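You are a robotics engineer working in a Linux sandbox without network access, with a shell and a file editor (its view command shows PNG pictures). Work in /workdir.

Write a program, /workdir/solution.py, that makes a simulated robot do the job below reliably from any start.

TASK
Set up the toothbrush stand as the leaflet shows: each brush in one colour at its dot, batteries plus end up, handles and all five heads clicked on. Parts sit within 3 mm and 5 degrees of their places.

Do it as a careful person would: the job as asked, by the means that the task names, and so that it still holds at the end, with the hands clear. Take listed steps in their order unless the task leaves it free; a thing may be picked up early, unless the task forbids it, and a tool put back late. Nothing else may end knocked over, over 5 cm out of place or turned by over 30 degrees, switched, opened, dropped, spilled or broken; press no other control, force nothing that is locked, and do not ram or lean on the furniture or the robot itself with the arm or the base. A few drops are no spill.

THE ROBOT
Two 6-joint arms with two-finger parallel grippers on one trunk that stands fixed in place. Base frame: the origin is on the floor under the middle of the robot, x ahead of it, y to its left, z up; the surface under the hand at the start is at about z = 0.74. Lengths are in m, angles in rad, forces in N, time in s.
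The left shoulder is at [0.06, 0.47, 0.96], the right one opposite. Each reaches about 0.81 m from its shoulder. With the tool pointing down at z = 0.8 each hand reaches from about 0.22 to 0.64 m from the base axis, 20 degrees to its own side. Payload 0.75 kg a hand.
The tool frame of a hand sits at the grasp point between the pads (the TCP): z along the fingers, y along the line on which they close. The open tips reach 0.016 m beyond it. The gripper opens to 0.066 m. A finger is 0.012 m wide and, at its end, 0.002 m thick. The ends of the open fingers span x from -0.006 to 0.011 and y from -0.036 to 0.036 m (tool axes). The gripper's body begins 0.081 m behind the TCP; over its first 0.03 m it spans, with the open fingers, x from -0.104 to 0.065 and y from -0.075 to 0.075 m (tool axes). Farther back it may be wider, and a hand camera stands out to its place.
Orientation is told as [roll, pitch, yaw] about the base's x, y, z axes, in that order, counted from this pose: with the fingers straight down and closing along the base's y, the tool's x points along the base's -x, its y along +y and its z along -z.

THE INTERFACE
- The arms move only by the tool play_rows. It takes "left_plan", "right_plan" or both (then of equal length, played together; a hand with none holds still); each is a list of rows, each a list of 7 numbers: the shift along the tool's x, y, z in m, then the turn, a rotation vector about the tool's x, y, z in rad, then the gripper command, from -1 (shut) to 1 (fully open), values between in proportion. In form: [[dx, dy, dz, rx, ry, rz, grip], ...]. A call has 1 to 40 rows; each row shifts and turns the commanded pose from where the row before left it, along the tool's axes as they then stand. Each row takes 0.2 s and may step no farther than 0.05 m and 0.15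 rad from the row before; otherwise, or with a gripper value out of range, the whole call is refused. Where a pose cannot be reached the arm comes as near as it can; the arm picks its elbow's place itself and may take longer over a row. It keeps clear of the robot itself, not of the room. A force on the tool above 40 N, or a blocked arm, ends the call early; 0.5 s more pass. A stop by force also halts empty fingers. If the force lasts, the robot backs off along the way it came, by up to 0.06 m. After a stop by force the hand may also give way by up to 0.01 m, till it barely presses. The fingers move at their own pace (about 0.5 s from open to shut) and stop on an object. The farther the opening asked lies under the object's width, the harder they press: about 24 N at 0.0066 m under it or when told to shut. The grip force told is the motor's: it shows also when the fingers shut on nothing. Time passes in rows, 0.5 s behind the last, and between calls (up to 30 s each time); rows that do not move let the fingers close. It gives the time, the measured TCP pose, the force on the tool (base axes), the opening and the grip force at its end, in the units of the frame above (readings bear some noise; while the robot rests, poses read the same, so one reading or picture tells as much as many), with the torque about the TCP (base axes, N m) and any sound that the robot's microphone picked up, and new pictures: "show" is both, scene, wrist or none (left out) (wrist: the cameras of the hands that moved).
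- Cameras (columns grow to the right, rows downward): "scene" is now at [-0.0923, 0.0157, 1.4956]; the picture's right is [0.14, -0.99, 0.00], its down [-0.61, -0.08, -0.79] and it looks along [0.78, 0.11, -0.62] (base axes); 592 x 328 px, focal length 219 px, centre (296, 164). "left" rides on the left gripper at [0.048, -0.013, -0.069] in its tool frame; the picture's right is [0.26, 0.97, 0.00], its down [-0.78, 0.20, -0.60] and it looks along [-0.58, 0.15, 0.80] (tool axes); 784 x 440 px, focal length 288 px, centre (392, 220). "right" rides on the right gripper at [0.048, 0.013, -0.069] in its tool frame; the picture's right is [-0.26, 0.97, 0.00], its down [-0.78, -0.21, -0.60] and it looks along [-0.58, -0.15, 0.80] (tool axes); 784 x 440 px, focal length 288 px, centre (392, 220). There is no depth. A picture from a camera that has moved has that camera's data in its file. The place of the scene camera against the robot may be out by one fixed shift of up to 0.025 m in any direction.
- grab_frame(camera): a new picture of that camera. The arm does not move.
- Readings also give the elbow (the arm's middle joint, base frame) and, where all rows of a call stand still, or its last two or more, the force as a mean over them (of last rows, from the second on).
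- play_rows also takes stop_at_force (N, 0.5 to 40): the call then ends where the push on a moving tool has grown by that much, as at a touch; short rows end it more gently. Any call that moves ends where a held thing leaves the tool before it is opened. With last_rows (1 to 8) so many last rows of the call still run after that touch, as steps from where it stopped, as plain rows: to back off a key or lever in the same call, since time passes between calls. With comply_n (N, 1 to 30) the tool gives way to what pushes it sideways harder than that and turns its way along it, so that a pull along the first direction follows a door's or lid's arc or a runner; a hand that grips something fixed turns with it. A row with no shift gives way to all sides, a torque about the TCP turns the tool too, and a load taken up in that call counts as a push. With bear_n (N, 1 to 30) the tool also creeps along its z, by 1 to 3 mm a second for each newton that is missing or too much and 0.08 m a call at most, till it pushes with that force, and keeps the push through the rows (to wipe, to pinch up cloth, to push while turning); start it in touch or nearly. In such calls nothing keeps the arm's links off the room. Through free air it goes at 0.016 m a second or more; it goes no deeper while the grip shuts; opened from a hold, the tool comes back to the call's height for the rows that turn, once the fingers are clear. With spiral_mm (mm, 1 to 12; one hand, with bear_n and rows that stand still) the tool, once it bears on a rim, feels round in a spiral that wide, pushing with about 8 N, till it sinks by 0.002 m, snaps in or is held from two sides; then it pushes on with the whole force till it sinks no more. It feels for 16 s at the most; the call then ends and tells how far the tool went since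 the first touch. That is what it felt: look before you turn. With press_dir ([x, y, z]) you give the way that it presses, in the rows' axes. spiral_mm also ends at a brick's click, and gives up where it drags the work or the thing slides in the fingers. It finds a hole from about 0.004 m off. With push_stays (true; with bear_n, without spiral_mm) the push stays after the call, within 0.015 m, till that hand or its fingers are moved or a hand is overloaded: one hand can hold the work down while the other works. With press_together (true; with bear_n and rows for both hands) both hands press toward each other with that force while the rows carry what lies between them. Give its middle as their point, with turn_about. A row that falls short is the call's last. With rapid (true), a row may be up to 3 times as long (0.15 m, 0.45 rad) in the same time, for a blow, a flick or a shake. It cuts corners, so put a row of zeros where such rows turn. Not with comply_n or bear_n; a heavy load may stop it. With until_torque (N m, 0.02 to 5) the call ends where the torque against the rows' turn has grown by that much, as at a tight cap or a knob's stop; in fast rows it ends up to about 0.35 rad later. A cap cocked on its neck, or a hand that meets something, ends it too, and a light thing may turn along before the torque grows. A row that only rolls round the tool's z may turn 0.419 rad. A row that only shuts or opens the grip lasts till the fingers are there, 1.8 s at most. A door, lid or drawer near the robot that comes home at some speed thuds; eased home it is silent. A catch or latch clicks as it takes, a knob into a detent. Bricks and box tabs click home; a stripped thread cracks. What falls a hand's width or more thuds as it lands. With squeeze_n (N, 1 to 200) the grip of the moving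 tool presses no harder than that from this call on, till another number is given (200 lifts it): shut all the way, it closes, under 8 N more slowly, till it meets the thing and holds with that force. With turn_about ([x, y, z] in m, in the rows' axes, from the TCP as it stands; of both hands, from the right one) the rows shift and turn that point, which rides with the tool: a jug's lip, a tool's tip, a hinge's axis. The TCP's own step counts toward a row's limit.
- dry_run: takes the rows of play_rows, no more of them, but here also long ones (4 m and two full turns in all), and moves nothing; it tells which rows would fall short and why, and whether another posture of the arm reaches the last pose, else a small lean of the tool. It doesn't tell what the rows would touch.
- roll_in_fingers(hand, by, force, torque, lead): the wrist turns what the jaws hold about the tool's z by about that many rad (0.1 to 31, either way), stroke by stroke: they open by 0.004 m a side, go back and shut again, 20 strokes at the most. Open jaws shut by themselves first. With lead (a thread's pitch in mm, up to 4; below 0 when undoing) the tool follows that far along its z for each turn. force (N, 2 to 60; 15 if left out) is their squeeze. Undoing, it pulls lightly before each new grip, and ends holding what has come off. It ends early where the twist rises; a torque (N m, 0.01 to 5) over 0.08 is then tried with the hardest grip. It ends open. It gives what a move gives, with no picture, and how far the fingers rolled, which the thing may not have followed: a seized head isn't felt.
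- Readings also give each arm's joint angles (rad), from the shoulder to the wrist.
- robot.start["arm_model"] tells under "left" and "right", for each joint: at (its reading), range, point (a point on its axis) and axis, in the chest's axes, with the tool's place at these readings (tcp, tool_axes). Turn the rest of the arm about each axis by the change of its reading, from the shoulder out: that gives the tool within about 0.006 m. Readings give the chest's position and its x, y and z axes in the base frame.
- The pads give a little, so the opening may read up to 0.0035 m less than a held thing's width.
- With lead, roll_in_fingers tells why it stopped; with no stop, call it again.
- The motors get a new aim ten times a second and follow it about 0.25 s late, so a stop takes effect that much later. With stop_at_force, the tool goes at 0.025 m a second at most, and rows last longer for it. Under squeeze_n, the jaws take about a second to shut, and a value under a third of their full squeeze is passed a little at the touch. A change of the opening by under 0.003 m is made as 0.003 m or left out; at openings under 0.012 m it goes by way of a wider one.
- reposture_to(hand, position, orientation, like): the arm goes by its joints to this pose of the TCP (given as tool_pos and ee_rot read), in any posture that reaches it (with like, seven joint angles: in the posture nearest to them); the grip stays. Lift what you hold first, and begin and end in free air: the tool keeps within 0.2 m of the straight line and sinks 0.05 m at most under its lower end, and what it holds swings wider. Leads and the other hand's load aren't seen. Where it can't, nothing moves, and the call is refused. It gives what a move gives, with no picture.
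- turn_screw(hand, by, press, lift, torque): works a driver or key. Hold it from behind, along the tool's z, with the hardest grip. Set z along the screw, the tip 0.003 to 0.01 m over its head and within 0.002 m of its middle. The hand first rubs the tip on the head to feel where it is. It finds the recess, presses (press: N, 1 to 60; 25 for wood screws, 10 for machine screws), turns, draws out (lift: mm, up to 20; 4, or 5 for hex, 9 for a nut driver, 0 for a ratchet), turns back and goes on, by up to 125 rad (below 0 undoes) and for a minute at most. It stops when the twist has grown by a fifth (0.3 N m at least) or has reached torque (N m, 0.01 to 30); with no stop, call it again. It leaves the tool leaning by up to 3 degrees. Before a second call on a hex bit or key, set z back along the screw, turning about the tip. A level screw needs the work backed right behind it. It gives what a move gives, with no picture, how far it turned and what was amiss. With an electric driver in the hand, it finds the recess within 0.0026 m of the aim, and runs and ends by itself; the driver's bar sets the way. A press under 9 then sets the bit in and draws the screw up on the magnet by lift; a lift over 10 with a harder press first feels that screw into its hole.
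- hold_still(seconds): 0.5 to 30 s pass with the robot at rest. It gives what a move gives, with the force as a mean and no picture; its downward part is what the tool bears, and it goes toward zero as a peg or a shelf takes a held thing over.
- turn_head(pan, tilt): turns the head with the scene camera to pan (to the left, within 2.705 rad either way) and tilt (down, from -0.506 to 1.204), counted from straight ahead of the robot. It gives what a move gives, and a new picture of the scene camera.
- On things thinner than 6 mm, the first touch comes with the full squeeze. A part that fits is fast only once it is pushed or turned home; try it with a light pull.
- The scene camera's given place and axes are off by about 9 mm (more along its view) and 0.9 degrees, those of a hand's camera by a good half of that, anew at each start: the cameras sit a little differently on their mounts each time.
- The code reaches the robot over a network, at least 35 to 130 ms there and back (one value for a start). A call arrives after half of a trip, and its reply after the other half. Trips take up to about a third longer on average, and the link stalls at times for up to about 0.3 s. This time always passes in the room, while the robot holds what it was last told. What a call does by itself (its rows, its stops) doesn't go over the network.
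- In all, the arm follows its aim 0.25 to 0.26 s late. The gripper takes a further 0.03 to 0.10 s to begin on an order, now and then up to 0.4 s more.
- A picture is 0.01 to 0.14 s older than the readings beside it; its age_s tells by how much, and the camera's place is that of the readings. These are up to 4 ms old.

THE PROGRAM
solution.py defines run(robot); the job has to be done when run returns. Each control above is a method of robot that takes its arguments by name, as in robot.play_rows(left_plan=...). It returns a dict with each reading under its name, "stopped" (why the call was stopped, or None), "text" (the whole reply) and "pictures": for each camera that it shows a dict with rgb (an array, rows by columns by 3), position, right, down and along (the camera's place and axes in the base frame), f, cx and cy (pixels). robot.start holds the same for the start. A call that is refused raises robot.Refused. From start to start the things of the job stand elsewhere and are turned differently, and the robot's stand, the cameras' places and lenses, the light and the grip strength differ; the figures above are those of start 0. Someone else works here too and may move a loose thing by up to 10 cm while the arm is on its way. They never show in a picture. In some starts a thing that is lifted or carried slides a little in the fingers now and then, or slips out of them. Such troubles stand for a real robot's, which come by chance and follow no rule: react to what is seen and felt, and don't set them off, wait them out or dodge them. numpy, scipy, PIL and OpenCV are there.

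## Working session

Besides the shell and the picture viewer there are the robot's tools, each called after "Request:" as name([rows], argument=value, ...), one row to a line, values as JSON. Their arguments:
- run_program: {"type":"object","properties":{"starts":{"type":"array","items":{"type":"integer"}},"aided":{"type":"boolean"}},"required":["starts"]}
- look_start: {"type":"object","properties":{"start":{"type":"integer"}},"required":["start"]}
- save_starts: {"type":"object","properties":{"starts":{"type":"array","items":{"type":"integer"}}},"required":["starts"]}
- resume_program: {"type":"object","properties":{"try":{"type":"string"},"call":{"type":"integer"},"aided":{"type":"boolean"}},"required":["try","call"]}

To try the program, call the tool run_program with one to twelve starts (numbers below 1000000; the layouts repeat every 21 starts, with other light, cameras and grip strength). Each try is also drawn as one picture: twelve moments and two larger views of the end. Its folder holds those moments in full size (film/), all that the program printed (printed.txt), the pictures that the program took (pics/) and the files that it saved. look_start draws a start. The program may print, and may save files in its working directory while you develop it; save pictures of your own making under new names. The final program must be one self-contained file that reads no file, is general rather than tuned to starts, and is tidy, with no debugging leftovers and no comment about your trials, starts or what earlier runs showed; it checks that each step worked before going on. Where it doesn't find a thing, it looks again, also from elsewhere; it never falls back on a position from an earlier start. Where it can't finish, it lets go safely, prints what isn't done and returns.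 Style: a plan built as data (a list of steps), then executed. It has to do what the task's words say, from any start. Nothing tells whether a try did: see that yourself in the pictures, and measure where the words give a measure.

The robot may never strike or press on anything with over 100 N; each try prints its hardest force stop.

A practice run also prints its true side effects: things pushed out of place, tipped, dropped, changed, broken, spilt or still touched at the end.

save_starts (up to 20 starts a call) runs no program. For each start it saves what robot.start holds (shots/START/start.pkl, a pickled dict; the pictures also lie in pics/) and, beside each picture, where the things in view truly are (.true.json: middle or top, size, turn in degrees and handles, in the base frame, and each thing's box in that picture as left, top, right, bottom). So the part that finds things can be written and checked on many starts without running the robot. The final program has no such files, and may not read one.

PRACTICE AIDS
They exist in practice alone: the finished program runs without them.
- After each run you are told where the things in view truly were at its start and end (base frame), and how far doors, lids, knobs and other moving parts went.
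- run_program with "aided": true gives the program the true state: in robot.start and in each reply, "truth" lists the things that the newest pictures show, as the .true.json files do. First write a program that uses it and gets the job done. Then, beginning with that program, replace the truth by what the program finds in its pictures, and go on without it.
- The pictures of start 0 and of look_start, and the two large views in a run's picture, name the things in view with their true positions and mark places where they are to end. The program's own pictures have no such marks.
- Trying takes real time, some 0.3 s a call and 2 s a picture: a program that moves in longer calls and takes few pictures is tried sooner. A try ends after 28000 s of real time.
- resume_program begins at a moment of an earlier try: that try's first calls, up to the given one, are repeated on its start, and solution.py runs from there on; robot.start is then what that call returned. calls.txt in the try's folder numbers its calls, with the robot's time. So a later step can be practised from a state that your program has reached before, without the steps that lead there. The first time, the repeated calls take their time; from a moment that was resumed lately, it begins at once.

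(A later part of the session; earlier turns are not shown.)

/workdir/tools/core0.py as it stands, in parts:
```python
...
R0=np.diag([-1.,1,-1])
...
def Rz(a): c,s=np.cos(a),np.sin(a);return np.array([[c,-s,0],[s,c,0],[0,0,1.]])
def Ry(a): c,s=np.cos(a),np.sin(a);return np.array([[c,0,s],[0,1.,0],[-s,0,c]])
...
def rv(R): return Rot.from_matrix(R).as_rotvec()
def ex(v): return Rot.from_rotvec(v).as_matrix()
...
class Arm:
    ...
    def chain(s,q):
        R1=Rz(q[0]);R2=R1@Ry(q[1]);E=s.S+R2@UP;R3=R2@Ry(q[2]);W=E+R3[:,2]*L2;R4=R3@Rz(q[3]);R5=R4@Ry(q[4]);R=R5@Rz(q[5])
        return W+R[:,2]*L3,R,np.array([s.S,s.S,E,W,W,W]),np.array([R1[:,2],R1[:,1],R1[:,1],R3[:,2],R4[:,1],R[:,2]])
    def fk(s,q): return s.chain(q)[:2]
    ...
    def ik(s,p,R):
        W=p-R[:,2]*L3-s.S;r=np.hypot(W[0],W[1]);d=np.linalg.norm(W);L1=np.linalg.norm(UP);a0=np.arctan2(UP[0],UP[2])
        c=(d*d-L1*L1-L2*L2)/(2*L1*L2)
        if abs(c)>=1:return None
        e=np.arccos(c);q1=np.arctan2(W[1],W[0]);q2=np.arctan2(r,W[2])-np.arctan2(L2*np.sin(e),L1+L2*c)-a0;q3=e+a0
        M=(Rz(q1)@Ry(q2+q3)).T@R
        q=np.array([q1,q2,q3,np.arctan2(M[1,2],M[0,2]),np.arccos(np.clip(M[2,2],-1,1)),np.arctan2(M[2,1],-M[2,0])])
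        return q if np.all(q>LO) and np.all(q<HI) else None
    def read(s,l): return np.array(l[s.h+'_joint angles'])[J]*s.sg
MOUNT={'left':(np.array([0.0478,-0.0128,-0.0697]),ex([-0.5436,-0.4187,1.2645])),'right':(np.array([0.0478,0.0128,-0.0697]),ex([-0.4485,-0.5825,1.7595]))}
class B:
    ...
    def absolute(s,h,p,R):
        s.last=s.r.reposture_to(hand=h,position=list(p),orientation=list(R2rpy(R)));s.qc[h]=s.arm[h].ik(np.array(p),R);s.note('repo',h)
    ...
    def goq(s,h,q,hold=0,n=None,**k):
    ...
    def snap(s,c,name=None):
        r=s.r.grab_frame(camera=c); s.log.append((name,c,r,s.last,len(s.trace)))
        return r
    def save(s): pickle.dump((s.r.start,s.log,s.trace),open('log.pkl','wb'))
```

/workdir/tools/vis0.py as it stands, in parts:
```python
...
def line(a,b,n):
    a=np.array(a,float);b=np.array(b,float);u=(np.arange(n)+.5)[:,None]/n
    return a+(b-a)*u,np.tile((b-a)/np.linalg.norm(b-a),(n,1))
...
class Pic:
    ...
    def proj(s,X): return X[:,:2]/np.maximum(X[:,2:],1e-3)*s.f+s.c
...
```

View /workdir/view/a.png

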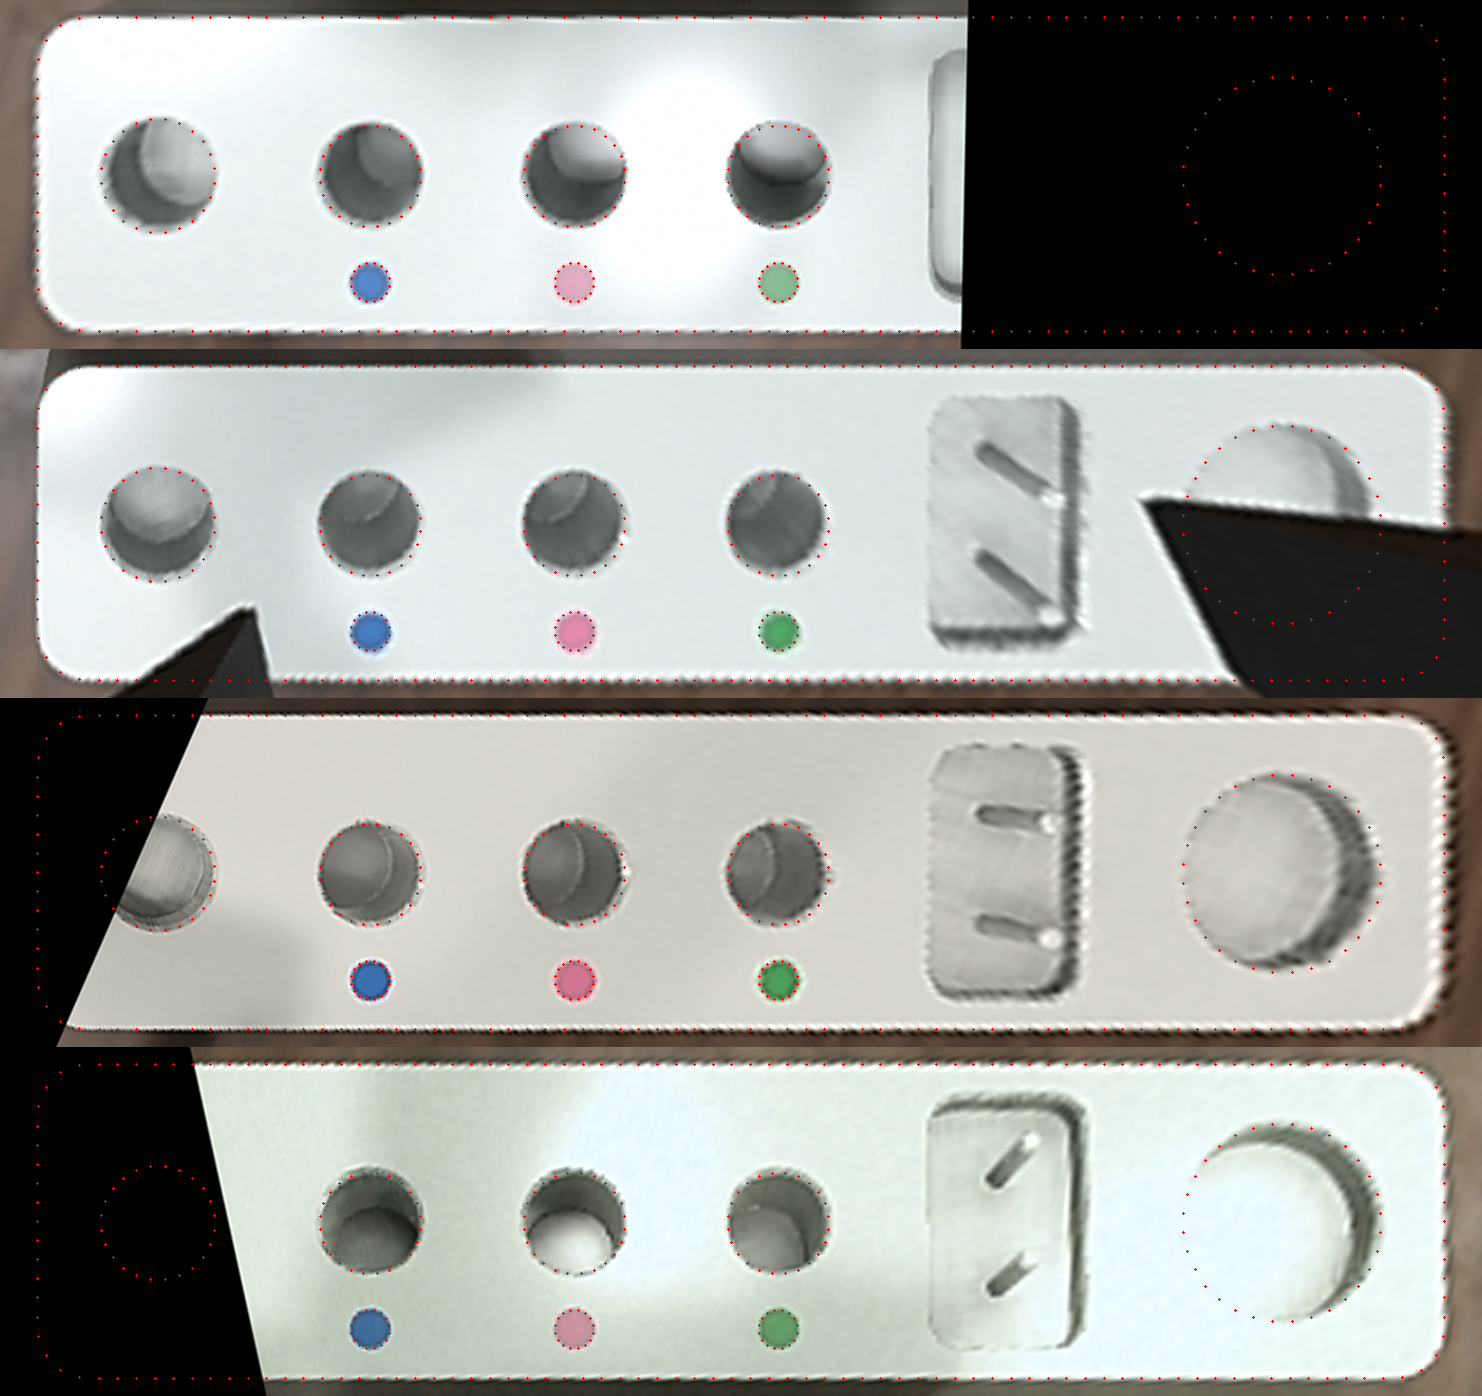

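```bash
cd /workdir/tools; cat > cal0.py <<'E'
from core0 import *
from scipy.optimize import least_squares
np.set_printoptions(precision=2,suppress=True,linewidth=170)
D=pickle.load(open('/workdir/view/D1.pkl','rb'))
def prep(d):
    a=Arm(d['cam']);t,Rm=MOUNT[d['cam']];d['a']=a
    R=d['cR']@Rm.T;d['q']=a.ik(d['cp']-R@t,R);d['qr']=a.read(d['l']);T=d['T'];d['qc']=T[d['k']-1][2]
    prev=[x for x in T[:d['k']-1] if x[1]==d['cam']][-1];d['dir']=np.sign(d['qc']-prev[2]);d['dq']=d['qc']-prev[2]
    p,R,P,A=a.chain(d['qr']);g=np.array([0,0,-1.])
    mom=lambda X:np.einsum('ij,ij->i',A,np.cross(X-P,g))
    d['tau']=9.81*(mom(P[2])*np.array([0,1,0,0,0,0])*1.0+mom(P[3])*np.array([0,1,1,0,0,0])*.6+mom(p-R[:,2]*.1)*.8)
    d['tx']=mom(p-R[:,2]*.1+R[:,0])-mom(p-R[:,2]*.1)
for d in D:prep(d)
print('q cam-read mrad',np.std([d['q']-d['qr'] for d in D],0)*1e3,np.mean([d['q']-d['qr'] for d in D],0)*1e3)
def fit(DD,feats,src='qr',verbose=True):
    h=DD[0]['cam'];nf=len(feats)
    def res(x,raw=False):
        out=[]
        for d in DD:
            q=d[src]+x[12:18]+sum(x[18+i]*f(d) for i,(n,f) in enumerate(feats));p,R=d['a'].fk(q);t,Rm=MOUNT[h]
            Rc=R@ex(x[9:12])@Rm;pc=p+R@(t+x[6:9]);Rs=ex(x[3:6])@d['Rs'];c=d['c']+x[:3]
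            e=np.r_[Rc.T@(c-pc)-d['t'],rv(Rc.T@Rs@d['R'].T)]
            if raw:
                Rt=Rs@d['R'].T;pt=c-Rt@d['t'];Rtt=Rt@Rm.T@ex(x[9:12]).T;qq=d['a'].ik(pt-Rtt@(t+x[6:9]),Rtt)
                out.append(np.r_[(pt-pc)*1e3,np.degrees(rv(Rt@Rc.T)),(qq-q)*1e3]);continue
            Jc=np.eye(6);X=d['t'];Jc[:3,3:]=np.array([[0,X[2],-X[1]],[-X[2],0,X[0]],[X[1],-X[0],0]])
            C=np.linalg.inv(d['H'])*.3**2+Jc@np.diag([5e-4]*3+[2e-3]*3)**2@Jc.T
            out.append(np.linalg.solve(np.linalg.cholesky(C),e))
        if raw:return np.array(out)
        return np.r_[np.concatenate(out),x[:6]/[.0005,.0005,.005,.001,.001,.005],x[6:9]/.005,x[9:12]/.008,x[12:18]/.04,x[18:]/.05]
    s=least_squares(res,np.zeros(18+nf),loss='soft_l1',f_scale=2,x_scale=.01);x=s.x;r=res(x,True)
    if verbose:print(DD[0]['run'][4:],h,'cost',round(s.cost),'rms',r.std(0),'\n   stand',x[:6]*1e3,'mount',x[6:12]*1e3,'off',x[12:18]*1e3,'\n   ',{n:round(float(v)*1e3,1) for (n,f),v in zip(feats,x[18:])})
    return r
I=np.eye(6)
TAU=[(f'tau{j}',lambda d,j=j:I[j]*d['tau'][j]) for j in(1,2,3,4)]
DIR=[(f'dir{j}',lambda d,j=j:I[j]*d['dir'][j]) for j in range(6)]
SG=[(f'sg{j}',lambda d,j=j:I[j]*np.sign(d['tau'][j])) for j in(3,4)]+[('tx5',lambda d:I[5]*d['tx'][5])]
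if __name__=='__main__':
  for feats in[[],TAU,TAU+DIR+SG]:
    print('-----')
    for k in range(4):r=fit(D[30*k:30*k+30],feats)
E
time python3 cal0.py
```

```text
q cam-read mrad [1.07 2.9  5.79 1.79 3.03 2.06] [-0.4   1.52 -3.39 -0.19  2.23 -0.43]
-----
start17 left cost 91 rms [ 0.66  1.78  0.88  0.45  0.16  0.07  2.12  8.79 16.52  5.53 14.4   8.53] 
   stand [-2.08  0.99 -0.42 -1.12  0.65 10.6 ] mount [-2.41 -5.92  4.3   7.03 -4.31  1.94] off [ 13.93   7.22   1.53 -25.42  14.93  33.08] 
    {}
start17 right cost 86 rms [ 0.62  1.2   0.84  0.34  0.13  0.08  3.05  6.13 11.21  6.65 10.23  6.9 ] 
   stand [ 0.14 -0.03  6.87 -0.48 -2.8  13.56] mount [-0.03 -0.71  1.73 -1.4  -1.3   1.19] off [ 30.83  -3.47  -2.36 -75.26 -20.06  29.41] 
    {}
start5 left cost 1725 rms [ 19.12   2.4    1.53   0.5    0.17   0.2   24.47  65.97 121.91  16.62  60.11  32.11] 
   stand [ 1.67 -1.28  6.72 -0.35  0.61 -1.64] mount [ 5.53  0.87 -6.17 -7.45  1.32 -0.67] off [  0.9  -10.5    2.24  -8.81  -6.52 -10.24] 
    {}Traceback (most recent call last):
  File "/workdir/tools/cal0.py", line 41, in <module>
    for k in range(4):r=fit(D[30*k:30*k+30],feats)
                        ~~~^^^^^^^^^^^^^^^^^^^^^^^
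  File "/workdir/tools/cal0.py", line 31, in fit
    s=least_squares(res,np.zeros(18+nf),loss='soft_l1',f_scale=2,x_scale=.01);x=s.x;r=res(x,True)
                                                                                      ~~~^^^^^^^^
  File "/workdir/tools/cal0.py", line 25, in res
    out.append(np.r_[(pt-pc)*1e3,np.degrees(rv(Rt@Rc.T)),(qq-q)*1e3]);continue
                                                          ~~^~
TypeError: unsupported operand type(s) for -: 'NoneType' and 'float'

real	0m3.770s
user	0m3.913s
sys	0m0.048s
```

```bash
cd /workdir/tools; sed -i 's/out.append(np.r_\[(pt-pc)\*1e3,np.degrees(rv(Rt@Rc.T)),(qq-q)\*1e3\]);continue/out.append(np.r_[(pt-pc)*1e3,np.degrees(rv(Rt@Rc.T))]);continue/' cal0.py; cat > cal1.py <<'E'
from cal0 import *
good=[]
for k in range(4):
    DD=D[30*k:30*k+30];r=fit(DD,[],verbose=False)
    bad=np.abs(r[:,:3]).max(1)>8;print(k,np.where(bad)[0],r[bad][:,:3].round(0).tolist(),[(d['n'],round(d['rms'],2)) for d,b in zip(DD,bad) if b]);good.append([d for d,b in zip(DD,bad) if not b])
for feats in[[],TAU,TAU+DIR+SG]:
    print('-----')
    for DD in good:r=fit(DD,feats)
E
python3 cal1.py
```

```text
q cam-read mrad [1.07 2.9  5.79 1.79 3.03 2.06] [-0.4   1.52 -3.39 -0.19  2.23 -0.43]
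0 [] [] []
1 [] [] []
2 [ 5  7 13 22] [[-53.0, 2.0, -5.0], [-56.0, -4.0, -1.0], [-58.0, -7.0, -5.0], [-55.0, 3.0, -3.0]] [(np.int64(256), np.float64(0.14)), (np.int64(227), np.float64(0.21)), (np.int64(227), np.float64(0.22)), (np.int64(221), np.float64(0.11))]
3 [ 0  1  2  3  4  5  7  8  9 11 12 13 14 15 16 17 18 19 20 21 22 24 25 26 27 28 29] [[-2.0, -9.0, 2.0], [-35.0, 6.0, 9.0], [-19.0, 5.0, 9.0], [14.0, 3.0, -7.0], [-26.0, 7.0, 2.0], [17.0, 6.0, 4.0], [23.0, 5.0, -5.0], [-28.0, 4.0, 3.0], [3.0, -16.0, -17.0], [-40.0, 5.0, 9.0], [13.0, 3.0, -4.0], [-10.0, -5.0, 0.0], [-8.0, -9.0, 4.0], [45.0, -25.0, -1.0], [18.0, 6.0, 4.0], [51.0, -14.0, 12.0], [-8.0, -4.0, 4.0], [14.0, 4.0, 4.0], [21.0, 4.0, 12.0], [-8.0, -8.0, 1.0], [-20.0, 5.0, 4.0], [-18.0, -9.0, 8.0], [20.0, 7.0, -4.0], [-31.0, 6.0, 9.0], [-21.0, -6.0, 8.0], [-38.0, 9.0, 11.0], [-39.0, 2.0, 13.0]] [(np.int64(242), np.float64(0.17)), (np.int64(226), np.float64(0.08)), (np.int64(215), np.float64(0.11)), (np.int64(281), np.float64(0.08)), (np.int64(248), np.float64(0.1)), (np.int64(285), np.float64(0.08)), (np.int64(311), np.float64(0.11)), (np.int64(247), np.float64(0.1)), (np.int64(340), np.float64(0.11)), (np.int64(235), np.float64(0.1)), (np.int64(270), np.float64(0.12)), (np.int64(255), np.float64(0.15)), (np.int64(199), np.float64(0.1)), (np.int64(295), np.float64(0.15)), (np.int64(297), np.float64(0.09)), (np.int64(304), np.float64(0.18)), (np.int64(227), np.float64(0.13)), (np.int64(298), np.float64(0.08)), (np.int64(259), np.float64(0.13)), (np.int64(165), np.float64(0.05)), (np.int64(241), np.float64(0.18)), (np.int64(199), np.float64(0.07)), (np.int64(292), np.float64(0.16)), (np.int64(213), np.float64(0.15)), (np.int64(235), np.float64(0.12)), (np.int64(238), np.float64(0.08)), (np.int64(229), np.float64(0.12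))]
-----
start17 left cost 91 rms [0.66 1.78 0.88 0.45 0.16 0.07] 
   stand [-2.08  0.99 -0.42 -1.12  0.65 10.6 ] mount [-2.41 -5.92  4.3   7.03 -4.31  1.94] off [ 13.93   7.22   1.53 -25.42  14.93  33.08] 
    {}
start17 right cost 86 rms [0.62 1.2  0.84 0.34 0.13 0.08] 
   stand [ 0.14 -0.03  6.87 -0.48 -2.8  13.56] mount [-0.03 -0.71  1.73 -1.4  -1.3   1.19] off [ 30.83  -3.47  -2.36 -75.26 -20.06  29.41] 
    {}
start5 left cost 98 rms [0.46 1.63 1.18 0.41 0.13 0.08] 
   stand [ 1.29 -1.02  6.42 -0.14  0.49 -2.22] mount [ 5.23  1.03 -6.31 -7.06  1.32 -0.63] off [  1.58 -11.37   5.51  -9.43  -9.47  -8.9 ] 
    {}
start5 right cost 3 rms [0.18 0.21 0.33 0.12 0.06 0.08] 
   stand [ 0.03  0.02  1.14 -0.09 -0.01  0.13] mount [-1.2   4.18  3.3   3.25 -0.17 -0.07] off [ -0.13  -2.39   9.52  -6.02 -14.83  11.1 ] 
    {}
-----
start17 left cost 86 rms [0.67 1.75 0.9  0.44 0.17 0.07] 
   stand [-1.03  0.61 -1.13 -1.18  0.45 11.2 ] mount [-2.44 -5.95  4.45  6.68 -4.22  1.96] off [ 14.96  14.82   7.13 -25.68  14.52  33.66] 
    {'tau1': -0.5, 'tau2': -2.3, 'tau3': -5.6, 'tau4': 1.5}
start17 right cost 84 rms [0.62 1.18 0.84 0.33 0.12 0.08] 
   stand [ 0.   -0.2   6.49 -0.7  -2.65 13.05] mount [-0.1  -0.72  2.1  -1.4  -1.94  1.22] off [ 31.1   -4.45  -6.49 -75.6  -19.3   30.32] 
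    {'tau1': 0.0, 'tau2': 1.4, 'tau3': 5.7, 'tau4': -4.7}
start5 left cost 95 rms [0.46 1.64 1.14 0.4  0.12 0.09] 
   stand [ 1.1  -0.91  5.92  0.15  1.04 -1.88] mount [ 5.27  1.06 -5.51 -6.86  1.09 -0.66] off [  1.46 -17.94   9.32  -9.26 -10.71  -9.5 ] 
    {'tau1': 0.5, 'tau2': -0.5, 'tau3': 6.5, 'tau4': 5.7}
start5 right cost 2 rms [0.2  0.18 0.31 0.09 0.04 0.07] 
   stand [ 0.04  0.03  0.39 -0.06 -0.01  0.19] mount [-0.67  4.71  2.51  3.45 -1.09 -0.09] off [  0.16   4.84  25.71  -6.68 -16.04  11.48] 
    {'tau1': -0.2, 'tau2': -5.0, 'tau3': -0.7, 'tau4': 7.2}
-----
start17 left cost 84 rms [0.68 1.75 0.91 0.42 0.17 0.07] 
   stand [-0.93  0.55 -1.19 -1.15  0.4  10.92] mount [-2.41 -5.94  4.38  6.65 -4.26  1.97] off [ 15.05  15.6    8.87 -25.62  14.37  34.07] 
    {'tau1': -0.5, 'tau2': -2.8, 'tau3': -4.3, 'tau4': -4.2, 'dir0': -0.1, 'dir1': -0.2, 'dir2': -0.3, 'dir3': 0.1, 'dir4': -0.5, 'dir5': 0.1, 'sg3': -0.3, 'sg4': 1.1, 'tx5': 1.2}
start17 right cost 82 rms [0.63 1.17 0.81 0.33 0.12 0.07] 
   stand [-0.01 -0.22  6.54 -0.73 -2.66 13.1 ] mount [-0.1  -0.73  2.09 -1.51 -2.    1.22] off [ 31.14  -5.57  -6.74 -75.56 -19.82  30.28] 
    {'tau1': 0.1, 'tau2': 1.4, 'tau3': 3.6, 'tau4': -4.7, 'dir0': -0.1, 'dir1': -0.2, 'dir2': 0.1, 'dir3': 0.1, 'dir4': 0.3, 'dir5': -0.1, 'sg3': 0.7, 'sg4': 0.6, 'tx5': -1.2}
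start5 left cost 92 rms [0.44 1.62 1.12 0.39 0.12 0.08] 
   stand [ 1.06 -0.88  5.87  0.13  1.21 -1.82] mount [ 5.25  1.08 -5.47 -6.74  1.12 -0.66] off [  1.52 -17.22  13.34  -9.44  -4.3   -9.55] 
    {'tau1': 0.4, 'tau2': -1.3, 'tau3': 4.5, 'tau4': 6.3, 'dir0': 0.1, 'dir1': 0.0, 'dir2': -0.3, 'dir3': -0.4, 'dir4': -0.2, 'dir5': 0.4, 'sg3': 0.1, 'sg4': -6.7, 'tx5': -1.0}
start5 right cost 1 rms [0.24 0.14 0.2  0.06 0.03 0.03] 
   stand [ 0.03  0.02  0.48 -0.03  0.01  0.43] mount [ 0.92  4.96  1.59  3.49 -1.66  0.04] off [  0.85 -10.03   0.69  -1.71  -3.02  13.91] 
    {'tau1': 2.1, 'tau2': -1.5, 'tau3': 8.1, 'tau4': 11.3, 'dir0': -1.3, 'dir1': -1.3, 'dir2': 1.7, 'dir3': -2.7, 'dir4': -4.7, 'dir5': 1.2, 'sg3': 2.7, 'sg4': -4.7, 'tx5': 8.3}
```

```bash
cd /workdir/tools; cat > stand2.py <<'E'
from stand0 import *
D=pickle.load(open('/workdir/view/D1.pkl','rb'))[:60]
st,L,T=pickle.load(open(f'/workdir/runs/006_start17/log.pkl','rb'))
for d,(n,cam,r,l,k) in zip(D,L): d['pic']=Pic(r['pictures'][cam])
def avg(X,sel=lambda c:True):
    S=[]
    for d in D:
        c=-d['R'].T@d['t']
        if not sel(c):continue
        pic=d['pic'];u=pic.proj(X.reshape(-1,3)@d['R'].T+d['t']).reshape(*X.shape[:2],2).astype('f4')
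        im=cv2.remap(pic.lum,u[...,0],u[...,1],cv2.INTER_CUBIC,borderValue=np.nan)
        if np.isnan(im).any():continue
        S.append(im/np.percentile(im,90))
    return np.mean(S,0),len(S)
for sy in(-1,1):
    x,z=np.meshgrid(np.arange(-.05,.05,.001),np.arange(0.002,-.04,-.0005));I,n=avg(np.stack([x,0*x+sy*.0425,z],-1),lambda c:c[1]*sy>.11)
    print(sy,n,{round(float(a*1e3),1):round(float(b),2) for a,b in zip(z[:,0],np.median(I,1)) if -.032<a<-.018})
ims=[]
for z0 in[0,-.002,-.004,-.006,-.008,.012,.013,.014,.015,.009]:
    x,y=np.meshgrid(np.arange(.04,.1,.0002),np.arange(.04,-.04,-.0002));I,n=avg(np.stack([x,y,0*x+z0],-1))
    im=cv2.cvtColor(np.clip((I-.55)*500,0,255).astype('u1'),8);cv2.putText(im,str(z0),(5,15),0,.5,(0,0,255))
    for a in range(0,300,50):cv2.line(im,(a,390),(a,400),(0,0,255))
    for a in range(0,400,50):cv2.line(im,(0,a),(8,a),(0,0,255))
    ims.append(im[:400,:300])
cv2.imwrite('/workdir/view/a.png',np.vstack([np.hstack(ims[:5]),np.hstack(ims[5:])]))
E
python3 stand2.py
```

```text
-1 15 {-18.0: 0.82, -18.5: 0.82, -19.0: 0.81, -19.5: 0.81, -20.0: 0.81, -20.5: 0.81, -21.0: 0.81, -21.5: 0.8, -22.0: 0.8, -22.5: 0.81, -23.0: 0.81, -23.5: 0.82, -24.0: 0.83, -24.5: 0.83, -25.0: 0.83, -25.5: 0.81, -26.0: 0.77, -26.5: 0.7, -27.0: 0.6, -27.5: 0.49, -28.0: 0.4, -28.5: 0.34, -29.0: 0.32, -29.5: 0.32, -30.0: 0.33, -30.5: 0.34, -31.0: 0.36, -31.5: 0.36}
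1 10 {-18.0: 0.67, -18.5: 0.66, -19.0: 0.65, -19.5: 0.65, -20.0: 0.64, -20.5: 0.63, -21.0: 0.62, -21.5: 0.62, -22.0: 0.61, -22.5: 0.61, -23.0: 0.61, -23.5: 0.61, -24.0: 0.6, -24.5: 0.6, -25.0: 0.6, -25.5: 0.6, -26.0: 0.59, -26.5: 0.56, -27.0: 0.49, -27.5: 0.41, -28.0: 0.34, -28.5: 0.3, -29.0: 0.29, -29.5: 0.29, -30.0: 0.3, -30.5: 0.31, -31.0: 0.32, -31.5: 0.33}
```

View /workdir/view/a.png

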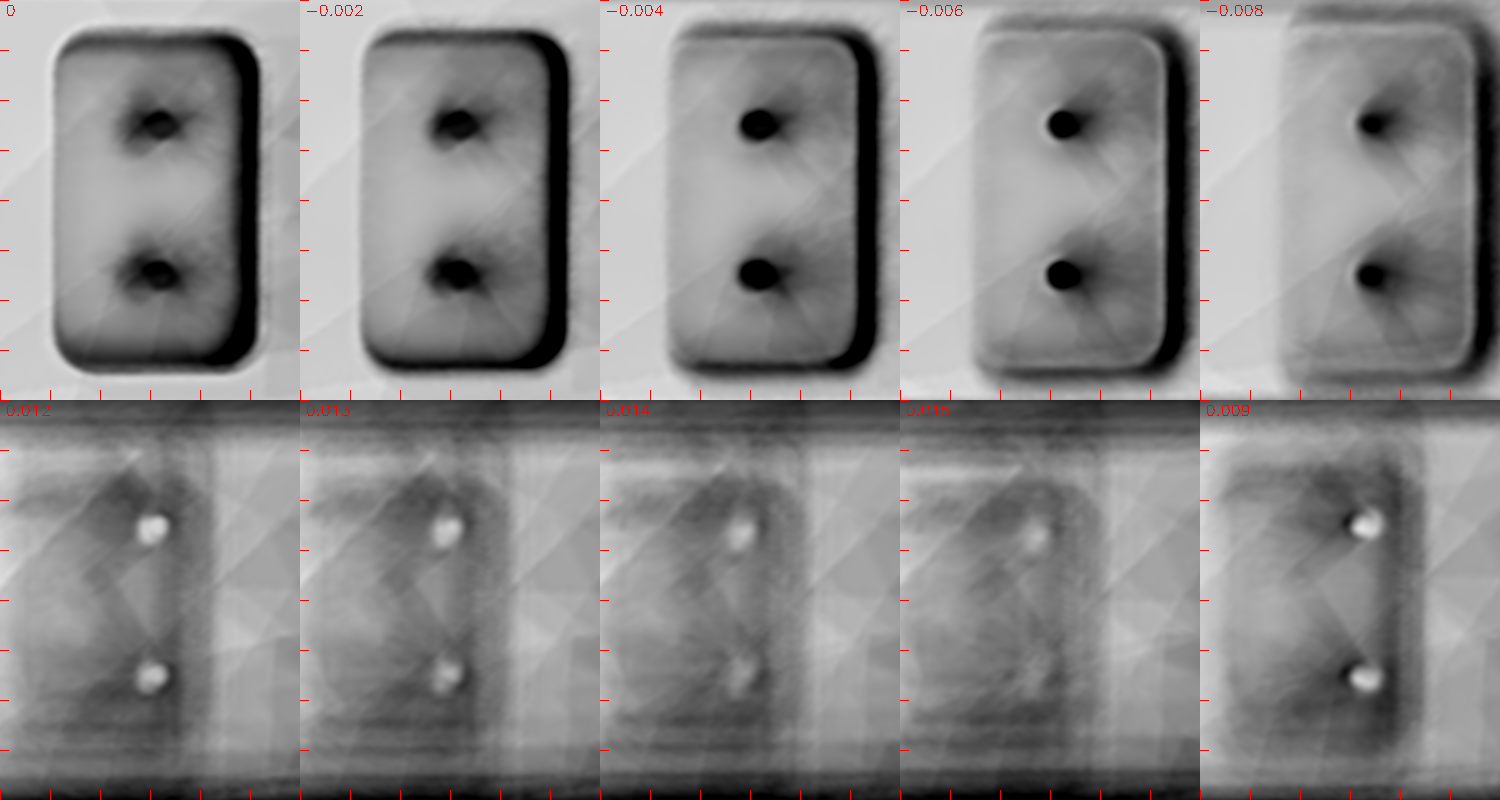

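```bash
cd /workdir/tools; cat > db0.py <<'E'
from cal0 import *
for k in range(4):
    DD=D[30*k:30*k+30];print(DD[0]['run'],DD[0]['cam'])
    for j in range(6):
        S=[d for d in DD if abs(d['dq'][j])>.06]
        e=np.array([(d['qc']-d['qr'])[j] for d in S])*1e3;s=np.array([d['dir'][j] for d in S]);t=np.array([d['tau'][j] for d in S])
        A=np.c_[np.ones(len(S)),s,t,s*np.abs(t)] if j in(1,2) else np.c_[np.ones(len(S)),s,t] if j in(3,4) else np.c_[np.ones(len(S)),s]
        x=np.linalg.lstsq(A,e,rcond=None)[0];print(' ',j,len(S),x,'rms',round(np.std(e-A@x),2),'tau',np.round([t.min(),t.max()],1),'plus',np.percentile(e[s>0],[10,50,90]).round(0),'minus',np.percentile(e[s<0],[10,50,90]).round(0))
E
python3 db0.py
```

```text
q cam-read mrad [1.07 2.9  5.79 1.79 3.03 2.06] [-0.4   1.52 -3.39 -0.19  2.23 -0.43]
006_start17 left
  0 24 [-2.02  1.89] rms 1.58 tau [0. 0.] plus [-2.  1.  2.] minus [-5. -4. -3.]
  1 28 [-8.74 -2.63 -1.38  1.91] rms 2.68 tau [ 5.1 10.4] plus [-9. -8. -2.] minus [-35. -31. -24.]
  2 28 [ 30.05 -10.47  -9.12   4.2 ] rms 4.3 tau [3.6 4.3] plus [-4.  0.  2.] minus [-22. -13.  -9.]
  3 23 [  1.18   0.43 -25.  ] rms 3.63 tau [-0.3  0.3] plus [-0.  6.  9.] minus [-5. -2.  4.]
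  4 28 [  0.27   1.93 -13.68] rms 4.21 tau [-0.   0.3] plus [-6.  1.  8.] minus [-8. -5. -0.]
  5 29 [-4.12  2.78] rms 3.76 tau [-0.  0.] plus [-5. -1.  4.] minus [-9. -7. -3.]
006_start17 right
  0 22 [0.53 2.07] rms 2.12 tau [0. 0.] plus [1. 2. 5.] minus [-3. -2.  0.]
  1 23 [-8.2  -9.15 -1.19  2.62] rms 2.82 tau [ 6.6 10.7] plus [-7. -4. -0.] minus [-38. -30. -26.]
  2 29 [ 41.71 -34.26 -12.87   9.89] rms 5.75 tau [3.7 4.5] plus [-10.  -5.  -1.] minus [-26. -19. -14.]
  3 26 [ -0.45   2.02 -17.82] rms 5.14 tau [-0.3  0.4] plus [-2.  2.  9.] minus [-12.  -5.   1.]
  4 27 [  4.26   3.54 -14.6 ] rms 3.98 tau [-0.1  0.5] plus [1. 5. 9.] minus [-9. -3.  3.]
  5 30 [3.13 2.51] rms 6.05 tau [-0.  0.] plus [-3.  5. 15.] minus [-4.  1.  4.]
006_start5 left
  0 22 [-0.3   1.44] rms 2.15 tau [0. 0.] plus [-2.  1.  4.] minus [-5. -1. -0.]
  1 19 [24.84 46.85 -4.78 -3.26] rms 4.82 tau [ 8.3 10.9] plus [-17.  -8.  -5.] minus [-40. -35. -33.]
  2 28 [ 64.24  50.1  -15.57 -10.66] rms 10.91 tau [4.  4.5] plus [-6.  3. 12.] minus [-20. -10.  12.]
  3 29 [ -0.78   1.7  -15.53] rms 5.01 tau [-0.3  0.4] plus [-3.  4.  5.] minus [-8. -3.  2.]
  4 28 [  1.1    0.73 -29.9 ] rms 6.31 tau [0.1 0.5] plus [-13.  -6.   3.] minus [-16.  -7.  -0.]
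  5 30 [-0.26  3.99] rms 5.17 tau [-0.  0.] plus [-2.  3.  6.] minus [-8. -4.  0.]
006_start5 right
  0 24 [1.19 1.44] rms 1.53 tau [0. 0.] plus [1. 2. 4.] minus [-3.  0.  1.]
  1 25 [-13.19   3.98  -0.76   0.98] rms 4.77 tau [ 8.  10.8] plus [-12.  -8.  -0.] minus [-36. -33. -30.]
  2 27 [-47.31 114.39   8.38 -25.74] rms 8.25 tau [4.  4.4] plus [-12.  -4.   2.] minus [-28. -16.  -8.]
  3 25 [ -0.31   2.11 -15.32] rms 3.41 tau [-0.3  0.4] plus [-1.  1.  8.] minus [-9. -4. -0.]
  4 27 [  7.87   0.06 -44.42] rms 5.09 tau [0.1 0.4] plus [-8.  2.  8.] minus [-9. -5.  5.]
  5 29 [1.32 2.9 ] rms 3.84 tau [-0.  0.] plus [1. 3. 8.] minus [-7. -1.  3.]
```

```bash
cd /workdir/tools; cat > db1.py <<'E'
from cal0 import *
np.set_printoptions(precision=0,suppress=True,linewidth=170)
for d in D[30:60]:
    print((d['qc']-d['qr'])*1e3,''.join('+' if x>0 else '-' for x in d['dq']),(d['dq']*100).round(),(d['q']-d['qr'])*1e3,d['l']['right_wrist_force'],d['l']['right_wrist_torque'])
E
python3 db1.py | sed 's/\. / /g;s/\.\]/]/g;s/  */ /g'
```

```text
q cam-read mrad [1.07 2.9 5.79 1.79 3.03 2.06] [-0.4 1.52 -3.39 -0.19 2.23 -0.43]
[ 1 -10 -4 17 -9 -10] ++-+-+ [ 97 85 -29 80 -113 37] [-2 1 -4 2 -2 2] [-1.0, -1.5, 1.8] [-0.09, 0.09, 0.13]
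[ -0 -6 -16 1 0 -3] ++--++ [ 38 21 -50 -126 45 103] [-3 1 -3 2 1 -2] [-1.6, -5.3, -1.0] [0.14, 0.02, 0.05]
[ -1 -5 -19 0 7 -2] -+-++- [-23 5 -23 48 36 -92] [-2 2 -4 0 2 -1] [-2.9, -4.3, -0.6] [0.11, -0.1, 0.04]
[ -5 4 -37 2 17 -4] -+-++- [ -18 28 -47 2 35 -137] [ -1 5 -10 1 5 0] [-6.7, -7.1, -1.8] [0.12, -0.09, 0.02]
[ 1 -6 -22 4 6 7] ++-+-+ [ 6 10 -5 2 -8 24] [ -1 6 -14 3 7 2] [-6.3, -7.9, -1.4] [0.1, -0.11, -0.01]
[ 4 -36 -11 1 4 4] +-+-++ [ 3 -19 10 -8 21 52] [-1 3 -8 2 4 -0] [6.6, 5.9, -0.1] [0.13, -0.05, 0.01]
[ 5 -23 -5 -11 -2 8] +-+--- [ 39 -55 131 -87 -119 -29] [-3 1 -3 6 -1 -7] [1.8, 5.1, -1.7] [-0.11, -0.02, -0.13]
[ -2 -1 -26 1 9 3] -+-++- [-38 32 -91 100 77 -23] [-2 3 -4 1 3 0] [-4.8, -5.2, -1.7] [0.07, -0.15, -0.02]
[ 1 -5 -8 -10 3 6] +++--+ [ 35 0 37 -90 -48 172] [-2 2 -3 2 -0 -3] [0.1, 1.0, 1.3] [-0.07, 0.05, -0.12]
[ -1 -6 -23 -1 9 7] -+-+++ [-32 19 -53 93 20 118] [-1 3 -6 -0 3 0] [-4.6, -4.0, -0.3] [0.05, -0.09, 0.0]
[ 1 -2 -26 -2 9 -1] ++--+- [ 21 7 -25 -24 49 -111] [-2 3 -4 1 4 -1] [-3.0, -8.7, -2.1] [0.14, 0.0, 0.02]
[ -1 -31 -11 2 1 -1] --++-- [ -30 -1 17 23 -11 -174] [-2 4 -9 1 6 1] [5.5, 5.9, -0.3] [-0.09, 0.1, 0.01]
[ 4 -38 -5 -7 -5 10] +-+--+ [ 21 -8 25 -41 -61 341] [ 0 1 -5 1 3 -0] [4.4, 7.6, -0.2] [-0.15, 0.1, -0.02]
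[ 3 -31 -4 -6 1 3] +-+-+- [ 15 -33 51 -16 13 -165] [-3 1 -2 2 -1 -3] [1.9, 4.2, -1.9] [0.09, -0.01, 0.07]
[ -3 -4 -19 3 6 4] -+-++- [ -31 25 -41 52 27 -122] [-2 2 -5 3 4 -0] [-4.1, -3.9, 0.2] [0.06, -0.13, -0.02]
[ 3 -30 -15 -2 3 2] +---+- [ 3 -10 -7 -6 7 -104] [-2 3 -7 1 4 -1] [3.5, 4.5, 0.4] [-0.04, 0.11, -0.03]
[ -2 -26 -7 5 -3 4] --++-+ [ -9 -20 46 15 -28 40] [-2 3 -4 2 2 0] [4.9, 5.0, 0.1] [-0.11, 0.07, 0.03]
[ 4 -2 -24 -3 -8 15] -+-+-+ [-10 27 -32 13 -6 42] [-1 2 -5 -0 2 1] [-3.8, -3.4, 0.4] [-0.14, 0.09, 0.1]
[ 2 -38 -0 2 4 2] +-+++- [ 4 -10 8 9 5 -43] [-2 2 -5 1 2 0] [5.0, 5.5, -1.5] [0.0, -0.11, -0.03]
[ 4 -38 8 10 -11 -0] +-++-+ [ 1 -3 21 21 -25 25] [-1 3 -4 -0 2 1] [5.9, 4.5, -1.6] [-0.08, 0.11, 0.07]
[ 3 -33 -13 4 1 -6] +---+- [ 3 -5 -13 -29 21 -60] [-1 2 -5 0 4 1] [-0.2, 0.1, -2.8] [0.18, -0.08, -0.03]
[ 1 0 -27 -4 6 4] ++--++ [ 30 44 -60 -69 22 303] [-2 3 -6 1 3 -0] [-3.8, -7.2, -0.2] [0.06, 0.03, -0.02]
[ -2 -34 -4 1 5 -4] --+++- [ -8 -34 39 34 8 -108] [-1 2 -2 0 2 -2] [4.5, 6.6, -0.5] [0.13, -0.12, 0.03]
[ 2 -8 -16 -2 4 1] ++--+- [ 3 35 -49 -4 17 -24] [-2 4 -9 1 5 -0] [-4.4, -8.4, 0.1] [0.13, -0.03, -0.02]
[ -2 -29 -7 -4 2 0] --+--- [ -1 -53 79 -37 -44 -124] [-1 2 -3 3 1 -3] [2.9, 6.0, -0.2] [-0.1, 0.08, -0.09]
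[ 0 -4 -18 -2 -4 15] -+-+-+ [ -9 24 -28 53 -4 26] [-2 2 -5 1 3 -0] [-4.6, -3.6, -0.9] [-0.16, 0.02, -0.01]
[ -4 -27 -4 6 -4 -2] --++-+ [ -8 -39 61 14 -34 51] [-1 2 -1 3 -0 -2] [3.6, 4.5, -1.0] [-0.09, 0.12, 0.02]
[ 7 -26 -4 -18 -4 23] +-+--+ [ 12 -2 10 -28 -24 210] [-2 2 -4 1 3 -1] [3.6, 3.8, -1.6] [-0.09, 0.07, 0.0]
[ 3 -2 -19 -12 7 3] ++--+- [ 35 39 -58 -51 64 -41] [-1 2 -3 -1 4 -1] [-0.9, -6.3, 0.7] [0.17, 0.03, 0.03]
[ -1 -5 -18 6 4 0] -+-++- [ -52 4 -36 74 35 -280] [-1 3 -7 1 3 1] [-4.3, -4.6, -2.5] [0.07, -0.13, -0.04]
```

```bash
cd /workdir; cat >> tools/core0.py <<'E'
class F(B):
    def __init__(s,robot,off):
        super().__init__(robot);s.off=off;s.edge={h:np.array([[-3,-32,-18,-4,-5,-4],[3,-6,-2,4,5,4]])*1e-3 for h in s.arm};s.dir={h:np.zeros(6) for h in s.arm}
    def q(s,h):
        a=s.arm[h];return a.read(s.last)+s.off[h]
    def pose(s,h): return s.arm[h].fk(s.q(h))
    def to(s,h,p,R,tol=None,**k):
        qt=s.arm[h].ik(np.array(p,float),R)
        for i in range(5 if tol else 1):
            q=s.q(h);d=qt-q;sg=np.sign(d);qc=s.qc[h].copy();E=s.edge[h]
            for j in range(6):
                if abs(d[j])<.0008:continue
                if sg[j]==s.dir[h][j] and abs(d[j])<.05:qc[j]+=d[j]
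                else:qc[j]=qt[j]-s.off[h][j]+E[int(sg[j]>0),j]
                s.dir[h][j]=sg[j]
            s.goq(h,qc,hold=1,**k);q2=s.q(h)
            for j in range(6):
                if (q2-q)[j]*sg[j]>.006:E[int(sg[j]>0),j]+=.6*(qc[j]-q2[j]+s.off[h][j]-E[int(sg[j]>0),j])
            e=s.pose(h)[0]-p;print('  to',np.round(e*1e3,1),np.round((q2-qt)*1e3),s.last[h+'_wrist_force'])
            if tol and np.linalg.norm(e)<tol:break
    def jaw(s,h,w,**k):
        s.grip[h]=float(np.clip(w/.033-1,-1,1));s.last=s.r.play_rows(**{h+'_plan':[[0,0,0,0,0,0,s.grip[h]]]*2},**k);print('jaw',s.last[h+'_opening'],s.last[h+'_finger_force'],s.last['t'])
E
cat tools/core0.py > solution.py; cat >> solution.py <<'E'
def run(robot):
    b=F(robot,{'left':np.array([13.93,7.22,1.53,-25.42,14.93,33.08])*1e-3,'right':np.zeros(6)});h='left'
    b.absolute('right',[0.25,-0.5,1.05],R0);b.absolute(h,[0.35,0.2,1.0],R0)
    yaw=np.radians(15.6);c=np.array([0.474,0.064,0.767]);g=c+Rz(yaw)@[-0.0175,0,0];R=Rz(yaw-np.pi/2)@R0;z=np.array([0,0,1.])
    b.jaw(h,0.05)
    b.to(h,g+z*.1,R);b.to(h,g+z*.03,R,tol=.001);b.snap(h)
    b.to(h,g+z*.002,R,tol=.001);b.snap(h)
    b.jaw(h,0);print(robot.hold_still(seconds=1)['text'][:200])
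    b.to(h,g+z*.04,R);b.last=robot.hold_still(seconds=1);print(b.last['text'][:200],[t for t in b.snap(h)['truth'] if 'stand' in t['name']])
    g2=g+[-.04,.06,0];R2=Rz(-0.6)@R
    b.to(h,g2+z*.04,R2);print([t for t in b.snap(h)['truth'] if 'stand' in t['name']])
    b.to(h,g2,R2);b.jaw(h,0.05);b.to(h,g2+z*.1,R2);b.snap(h)
    b.save()
E
```

```text
(no output)
```

Request:
run_program(starts=[17], aided=true)

```text
start 17: the program ran to its end; ended at 30 s after 27 calls; force stops 1, the hardest at 40 N; side effects: none; picture: runs/007_start17/film.png
truly, at the start (base frame, m): toothbrush stand middle [0.476, 0.063, 0.759], turned 15.0 degrees; blue battery case middle [0.663, 0.44, 0.762], turned 19.0 degrees; battery middle [0.638, 0.327, 0.765], turned -121.0 degrees; blue marker ring middle [0.5, -0.226, 0.764], turned 82.0 degrees; pink battery case middle [0.638, 0.212, 0.762], turned -162.0 degrees; battery middle [0.6, 0.289, 0.765], turned 99.0 degrees; pink marker ring middle [0.514, -0.115, 0.764], turned 82.0 degrees; green battery case middle [0.367, 0.314, 0.762], turned -7.0 degrees; battery middle [0.322, 0.322, 0.765], turned -138.0 degrees; green marker ring middle [0.507, -0.17, 0.764], turned 82.0 degrees; dust hood middle [0.723, -0.123, 0.782], turned -29.0 degrees; rinsing cup middle [0.523, -0.351, 0.781], turned 145.0 degrees; toothpaste tube middle [0.352, -0.079, 0.801], turned 64.0 degrees; blue brush handle middle [0.561, 0.397, 0.8], turned -94.0 degrees; pink brush handle middle [0.569, 0.509, 0.8], turned -94.0 degrees; green brush handle middle [0.565, 0.453, 0.8], turned -94.0 degrees
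truly, at the end (base frame, m): toothbrush stand middle [0.431, 0.108, 0.759], turned 2.0 degrees; green battery case middle [0.367, 0.314, 0.762], turned -7.0 degrees; battery middle [0.322, 0.322, 0.765], turned -138.0 degrees; dust hood middle [0.723, -0.123, 0.782], turned -29.0 degrees; rinsing cup middle [0.523, -0.351, 0.781], turned 145.0 degrees; toothpaste tube middle [0.352, -0.079, 0.801], turned 64.0 degrees; blue brush handle middle [0.561, 0.397, 0.8], turned -94.0 degrees; green brush handle middle [0.565, 0.453, 0.8], turned -94.0 degrees; brush head middle [0.571, -0.098, 0.788], turned -98.0 degrees; brush head middle [0.566, -0.138, 0.788], turned -98.0 degrees; brush head middle [0.561, -0.178, 0.788], turned -98.0 degrees; brush head middle [0.556, -0.217, 0.788], turned -98.0 degrees; brush head middle [0.551, -0.257, 0.788], turned -98.0 degrees; peg board middle [0.535, -0.174, 0.752], turned -98.0 degrees; handle board middle [0.507, 0.457, 0.749], turned -94.0 degrees
jaw 0.0499 0.0 4.0
  to [0.4 0.2 0.9] [-1.  3. -8.  5.  7.  5.] [-6.3, 7.1, -1.5]
  to [ 0.9 -1.5  1.9] [-1.  1. -8.  1.  3. -2.] [0.8, -1.5, 1.5]
  to [ 0.2  1.9 -2.7] [ 3.  1.  8. -1. -5.  3.] [1.7, -2.2, 1.3]
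  to [-0.4  1.  -0.3] [ 1.  3. -4. -1.  9.  1.] [-5.9, 6.4, 0.0]
  to [-0.7  1.8 -2.9] [ 1.  3.  5.  1. -0. -0.] [6.6, -6.3, -0.8]
  to [-0.3 -1.3  1.4] [-3.  1. -6.  3.  5.  1.] [3.8, -2.8, -1.3]
  to [0.2 2.5 1.6] [  4. -12.  18.  -2.  -7.  -0.] [1.0, -0.7, 1.8]
  to [-1.4  1.4 -2.9] [ -1.  -3.  16.   3. -11.  -0.] [-3.8, 5.0, 2.8]
  to [-1.3  1.6 -4.9] [ 1.  8.  1. -2.  1.  1.] [-1.6, 2.1, 0.9]
  to [ 0.2  1.4 -1.5] [ 1.  2.  1.  3.  1. -2.] [2.9, -3.2, -3.2]
  to [-0.9 -0.8 -1. ] [-3.  2. -1.  3.  0. -0.] [0.8, -1.4, -2.7]
jaw 0.0309 25.1 19.6
t: 21.2
left_tool_pos: [0.458, 0.0512, 0.7745]
left_ee_rot: [0.03, -0.018, -1.285]
left_wrist_force: [3.6, -4.2, -1.7]
left_mean force: [4.16, -4.11, -1.81]
left_wrist_torque: [0.12, 0.19, 0.0]
left_o
  to [ -7.3   9.1 -34.9] [ 1. 56. 10.  3. -5. 27.] [6.8, -6.5, -19.4]
t: 23.9
left_tool_pos: [0.4503, 0.0624, 0.7772]
left_ee_rot: [0.004, 0.047, -1.303]
left_wrist_force: [6.4, -7.4, -20.6]
left_mean force: [6.62, -6.98, -19.01]
left_wrist_torque: [-0.17, 0.05, -0.07]
 [{'name': 'toothbrush stand', 'centre': [0.467, 0.075, 0.761], 'size': [0.38, 0.085, 0.039], 'yaw': 14.0, 'tilt': 1, 'foot_top_z': [0.74, 0.783]}]
STOP stopped in row 4 (left hand): the force on the tool passed its limit at 40 N (the readings are from after the stop); the commanded pose is now the measured one
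  to [ 27.5 -42.9 -35.9] [ -20.  283. -423.   -2.  200. -548.] [-10.7, 10.7, 1.0]
[{'name': 'toothbrush stand', 'centre': [0.463, 0.082, 0.759], 'size': [0.38, 0.085, 0.039], 'yaw': 11.0, 'tilt': 0, 'foot_top_z': [0.74, 0.779]}]
  to [ 13.9 -30.7   4.4] [ -30.   60. -136.   22.   29. -419.] [11.9, -10.5, 8.6]
jaw 0.0476 0.1 28.3
  to [-50.4  -5.  -31.3] [-48.  47.  39. -86.  70. -54.] [3.8, -4.3, -1.8]
```

```bash
cd /workdir; grep -ho '"name": "[a-z ]*"[^}]*"tilt": [1-9][0-9]*' shots/*/pics/*.true.json | cut -c1-130 | sort | uniq -c; cat tools/core0.py > solution.py; cat >> solution.py <<'E'
def run(robot):
    b=F(robot,{'left':np.array([13.93,7.22,1.53,-25.42,14.93,33.08])*1e-3,'right':np.array([30.83,-3.47,-2.36,-75.26,-20.06,29.41])*1e-3});h='left'
    b.absolute('right',[0.25,-0.4,1.05],R0);b.absolute(h,[0.35,0.3,1.05],R0)
    b.to('right',[0.33,-0.03,1.10],Rz(1.3)@Ry(-0.95)@R0)
    for w in(0.066,0.015):
        b.jaw(h,w)
        for k in range(12):
            a=-0.8+(k-5.5)*np.pi/6*(1 if w>.05 else -1)
            b.to(h,[0.37,0.17,1.0],Rz(a)@R0);b.snap('right')
    b.to('right',[0.25,-0.3,1.1],Rz(1.0)@Ry(-0.95)@R0);b.snap('right')
    b.to(h,[0.3,0.4,1.1],Ry(-1.2)@R0)
    for w in (0,0.007,0.015,0.025,0.035,0.05,0.066):
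        b.jaw(h,w);b.snap(h)
    b.to('right',[0.45,-0.2,1.15],Ry(-1.2)@R0);h='right'
    for w in (0,0.007,0.015,0.025,0.035,0.05,0.066):
        b.jaw(h,w);b.snap(h)
    b.save()
E
sed -i "s/print('  to'/0 and print('  to'/" solution.py tools/core0.py
```

```text
      3 "name": "pink battery case", "centre": [0.472, 0.4, 0.753], "size": [0.026, 0.026, 0.044], "yaw": -7.0, "tilt": 90
```

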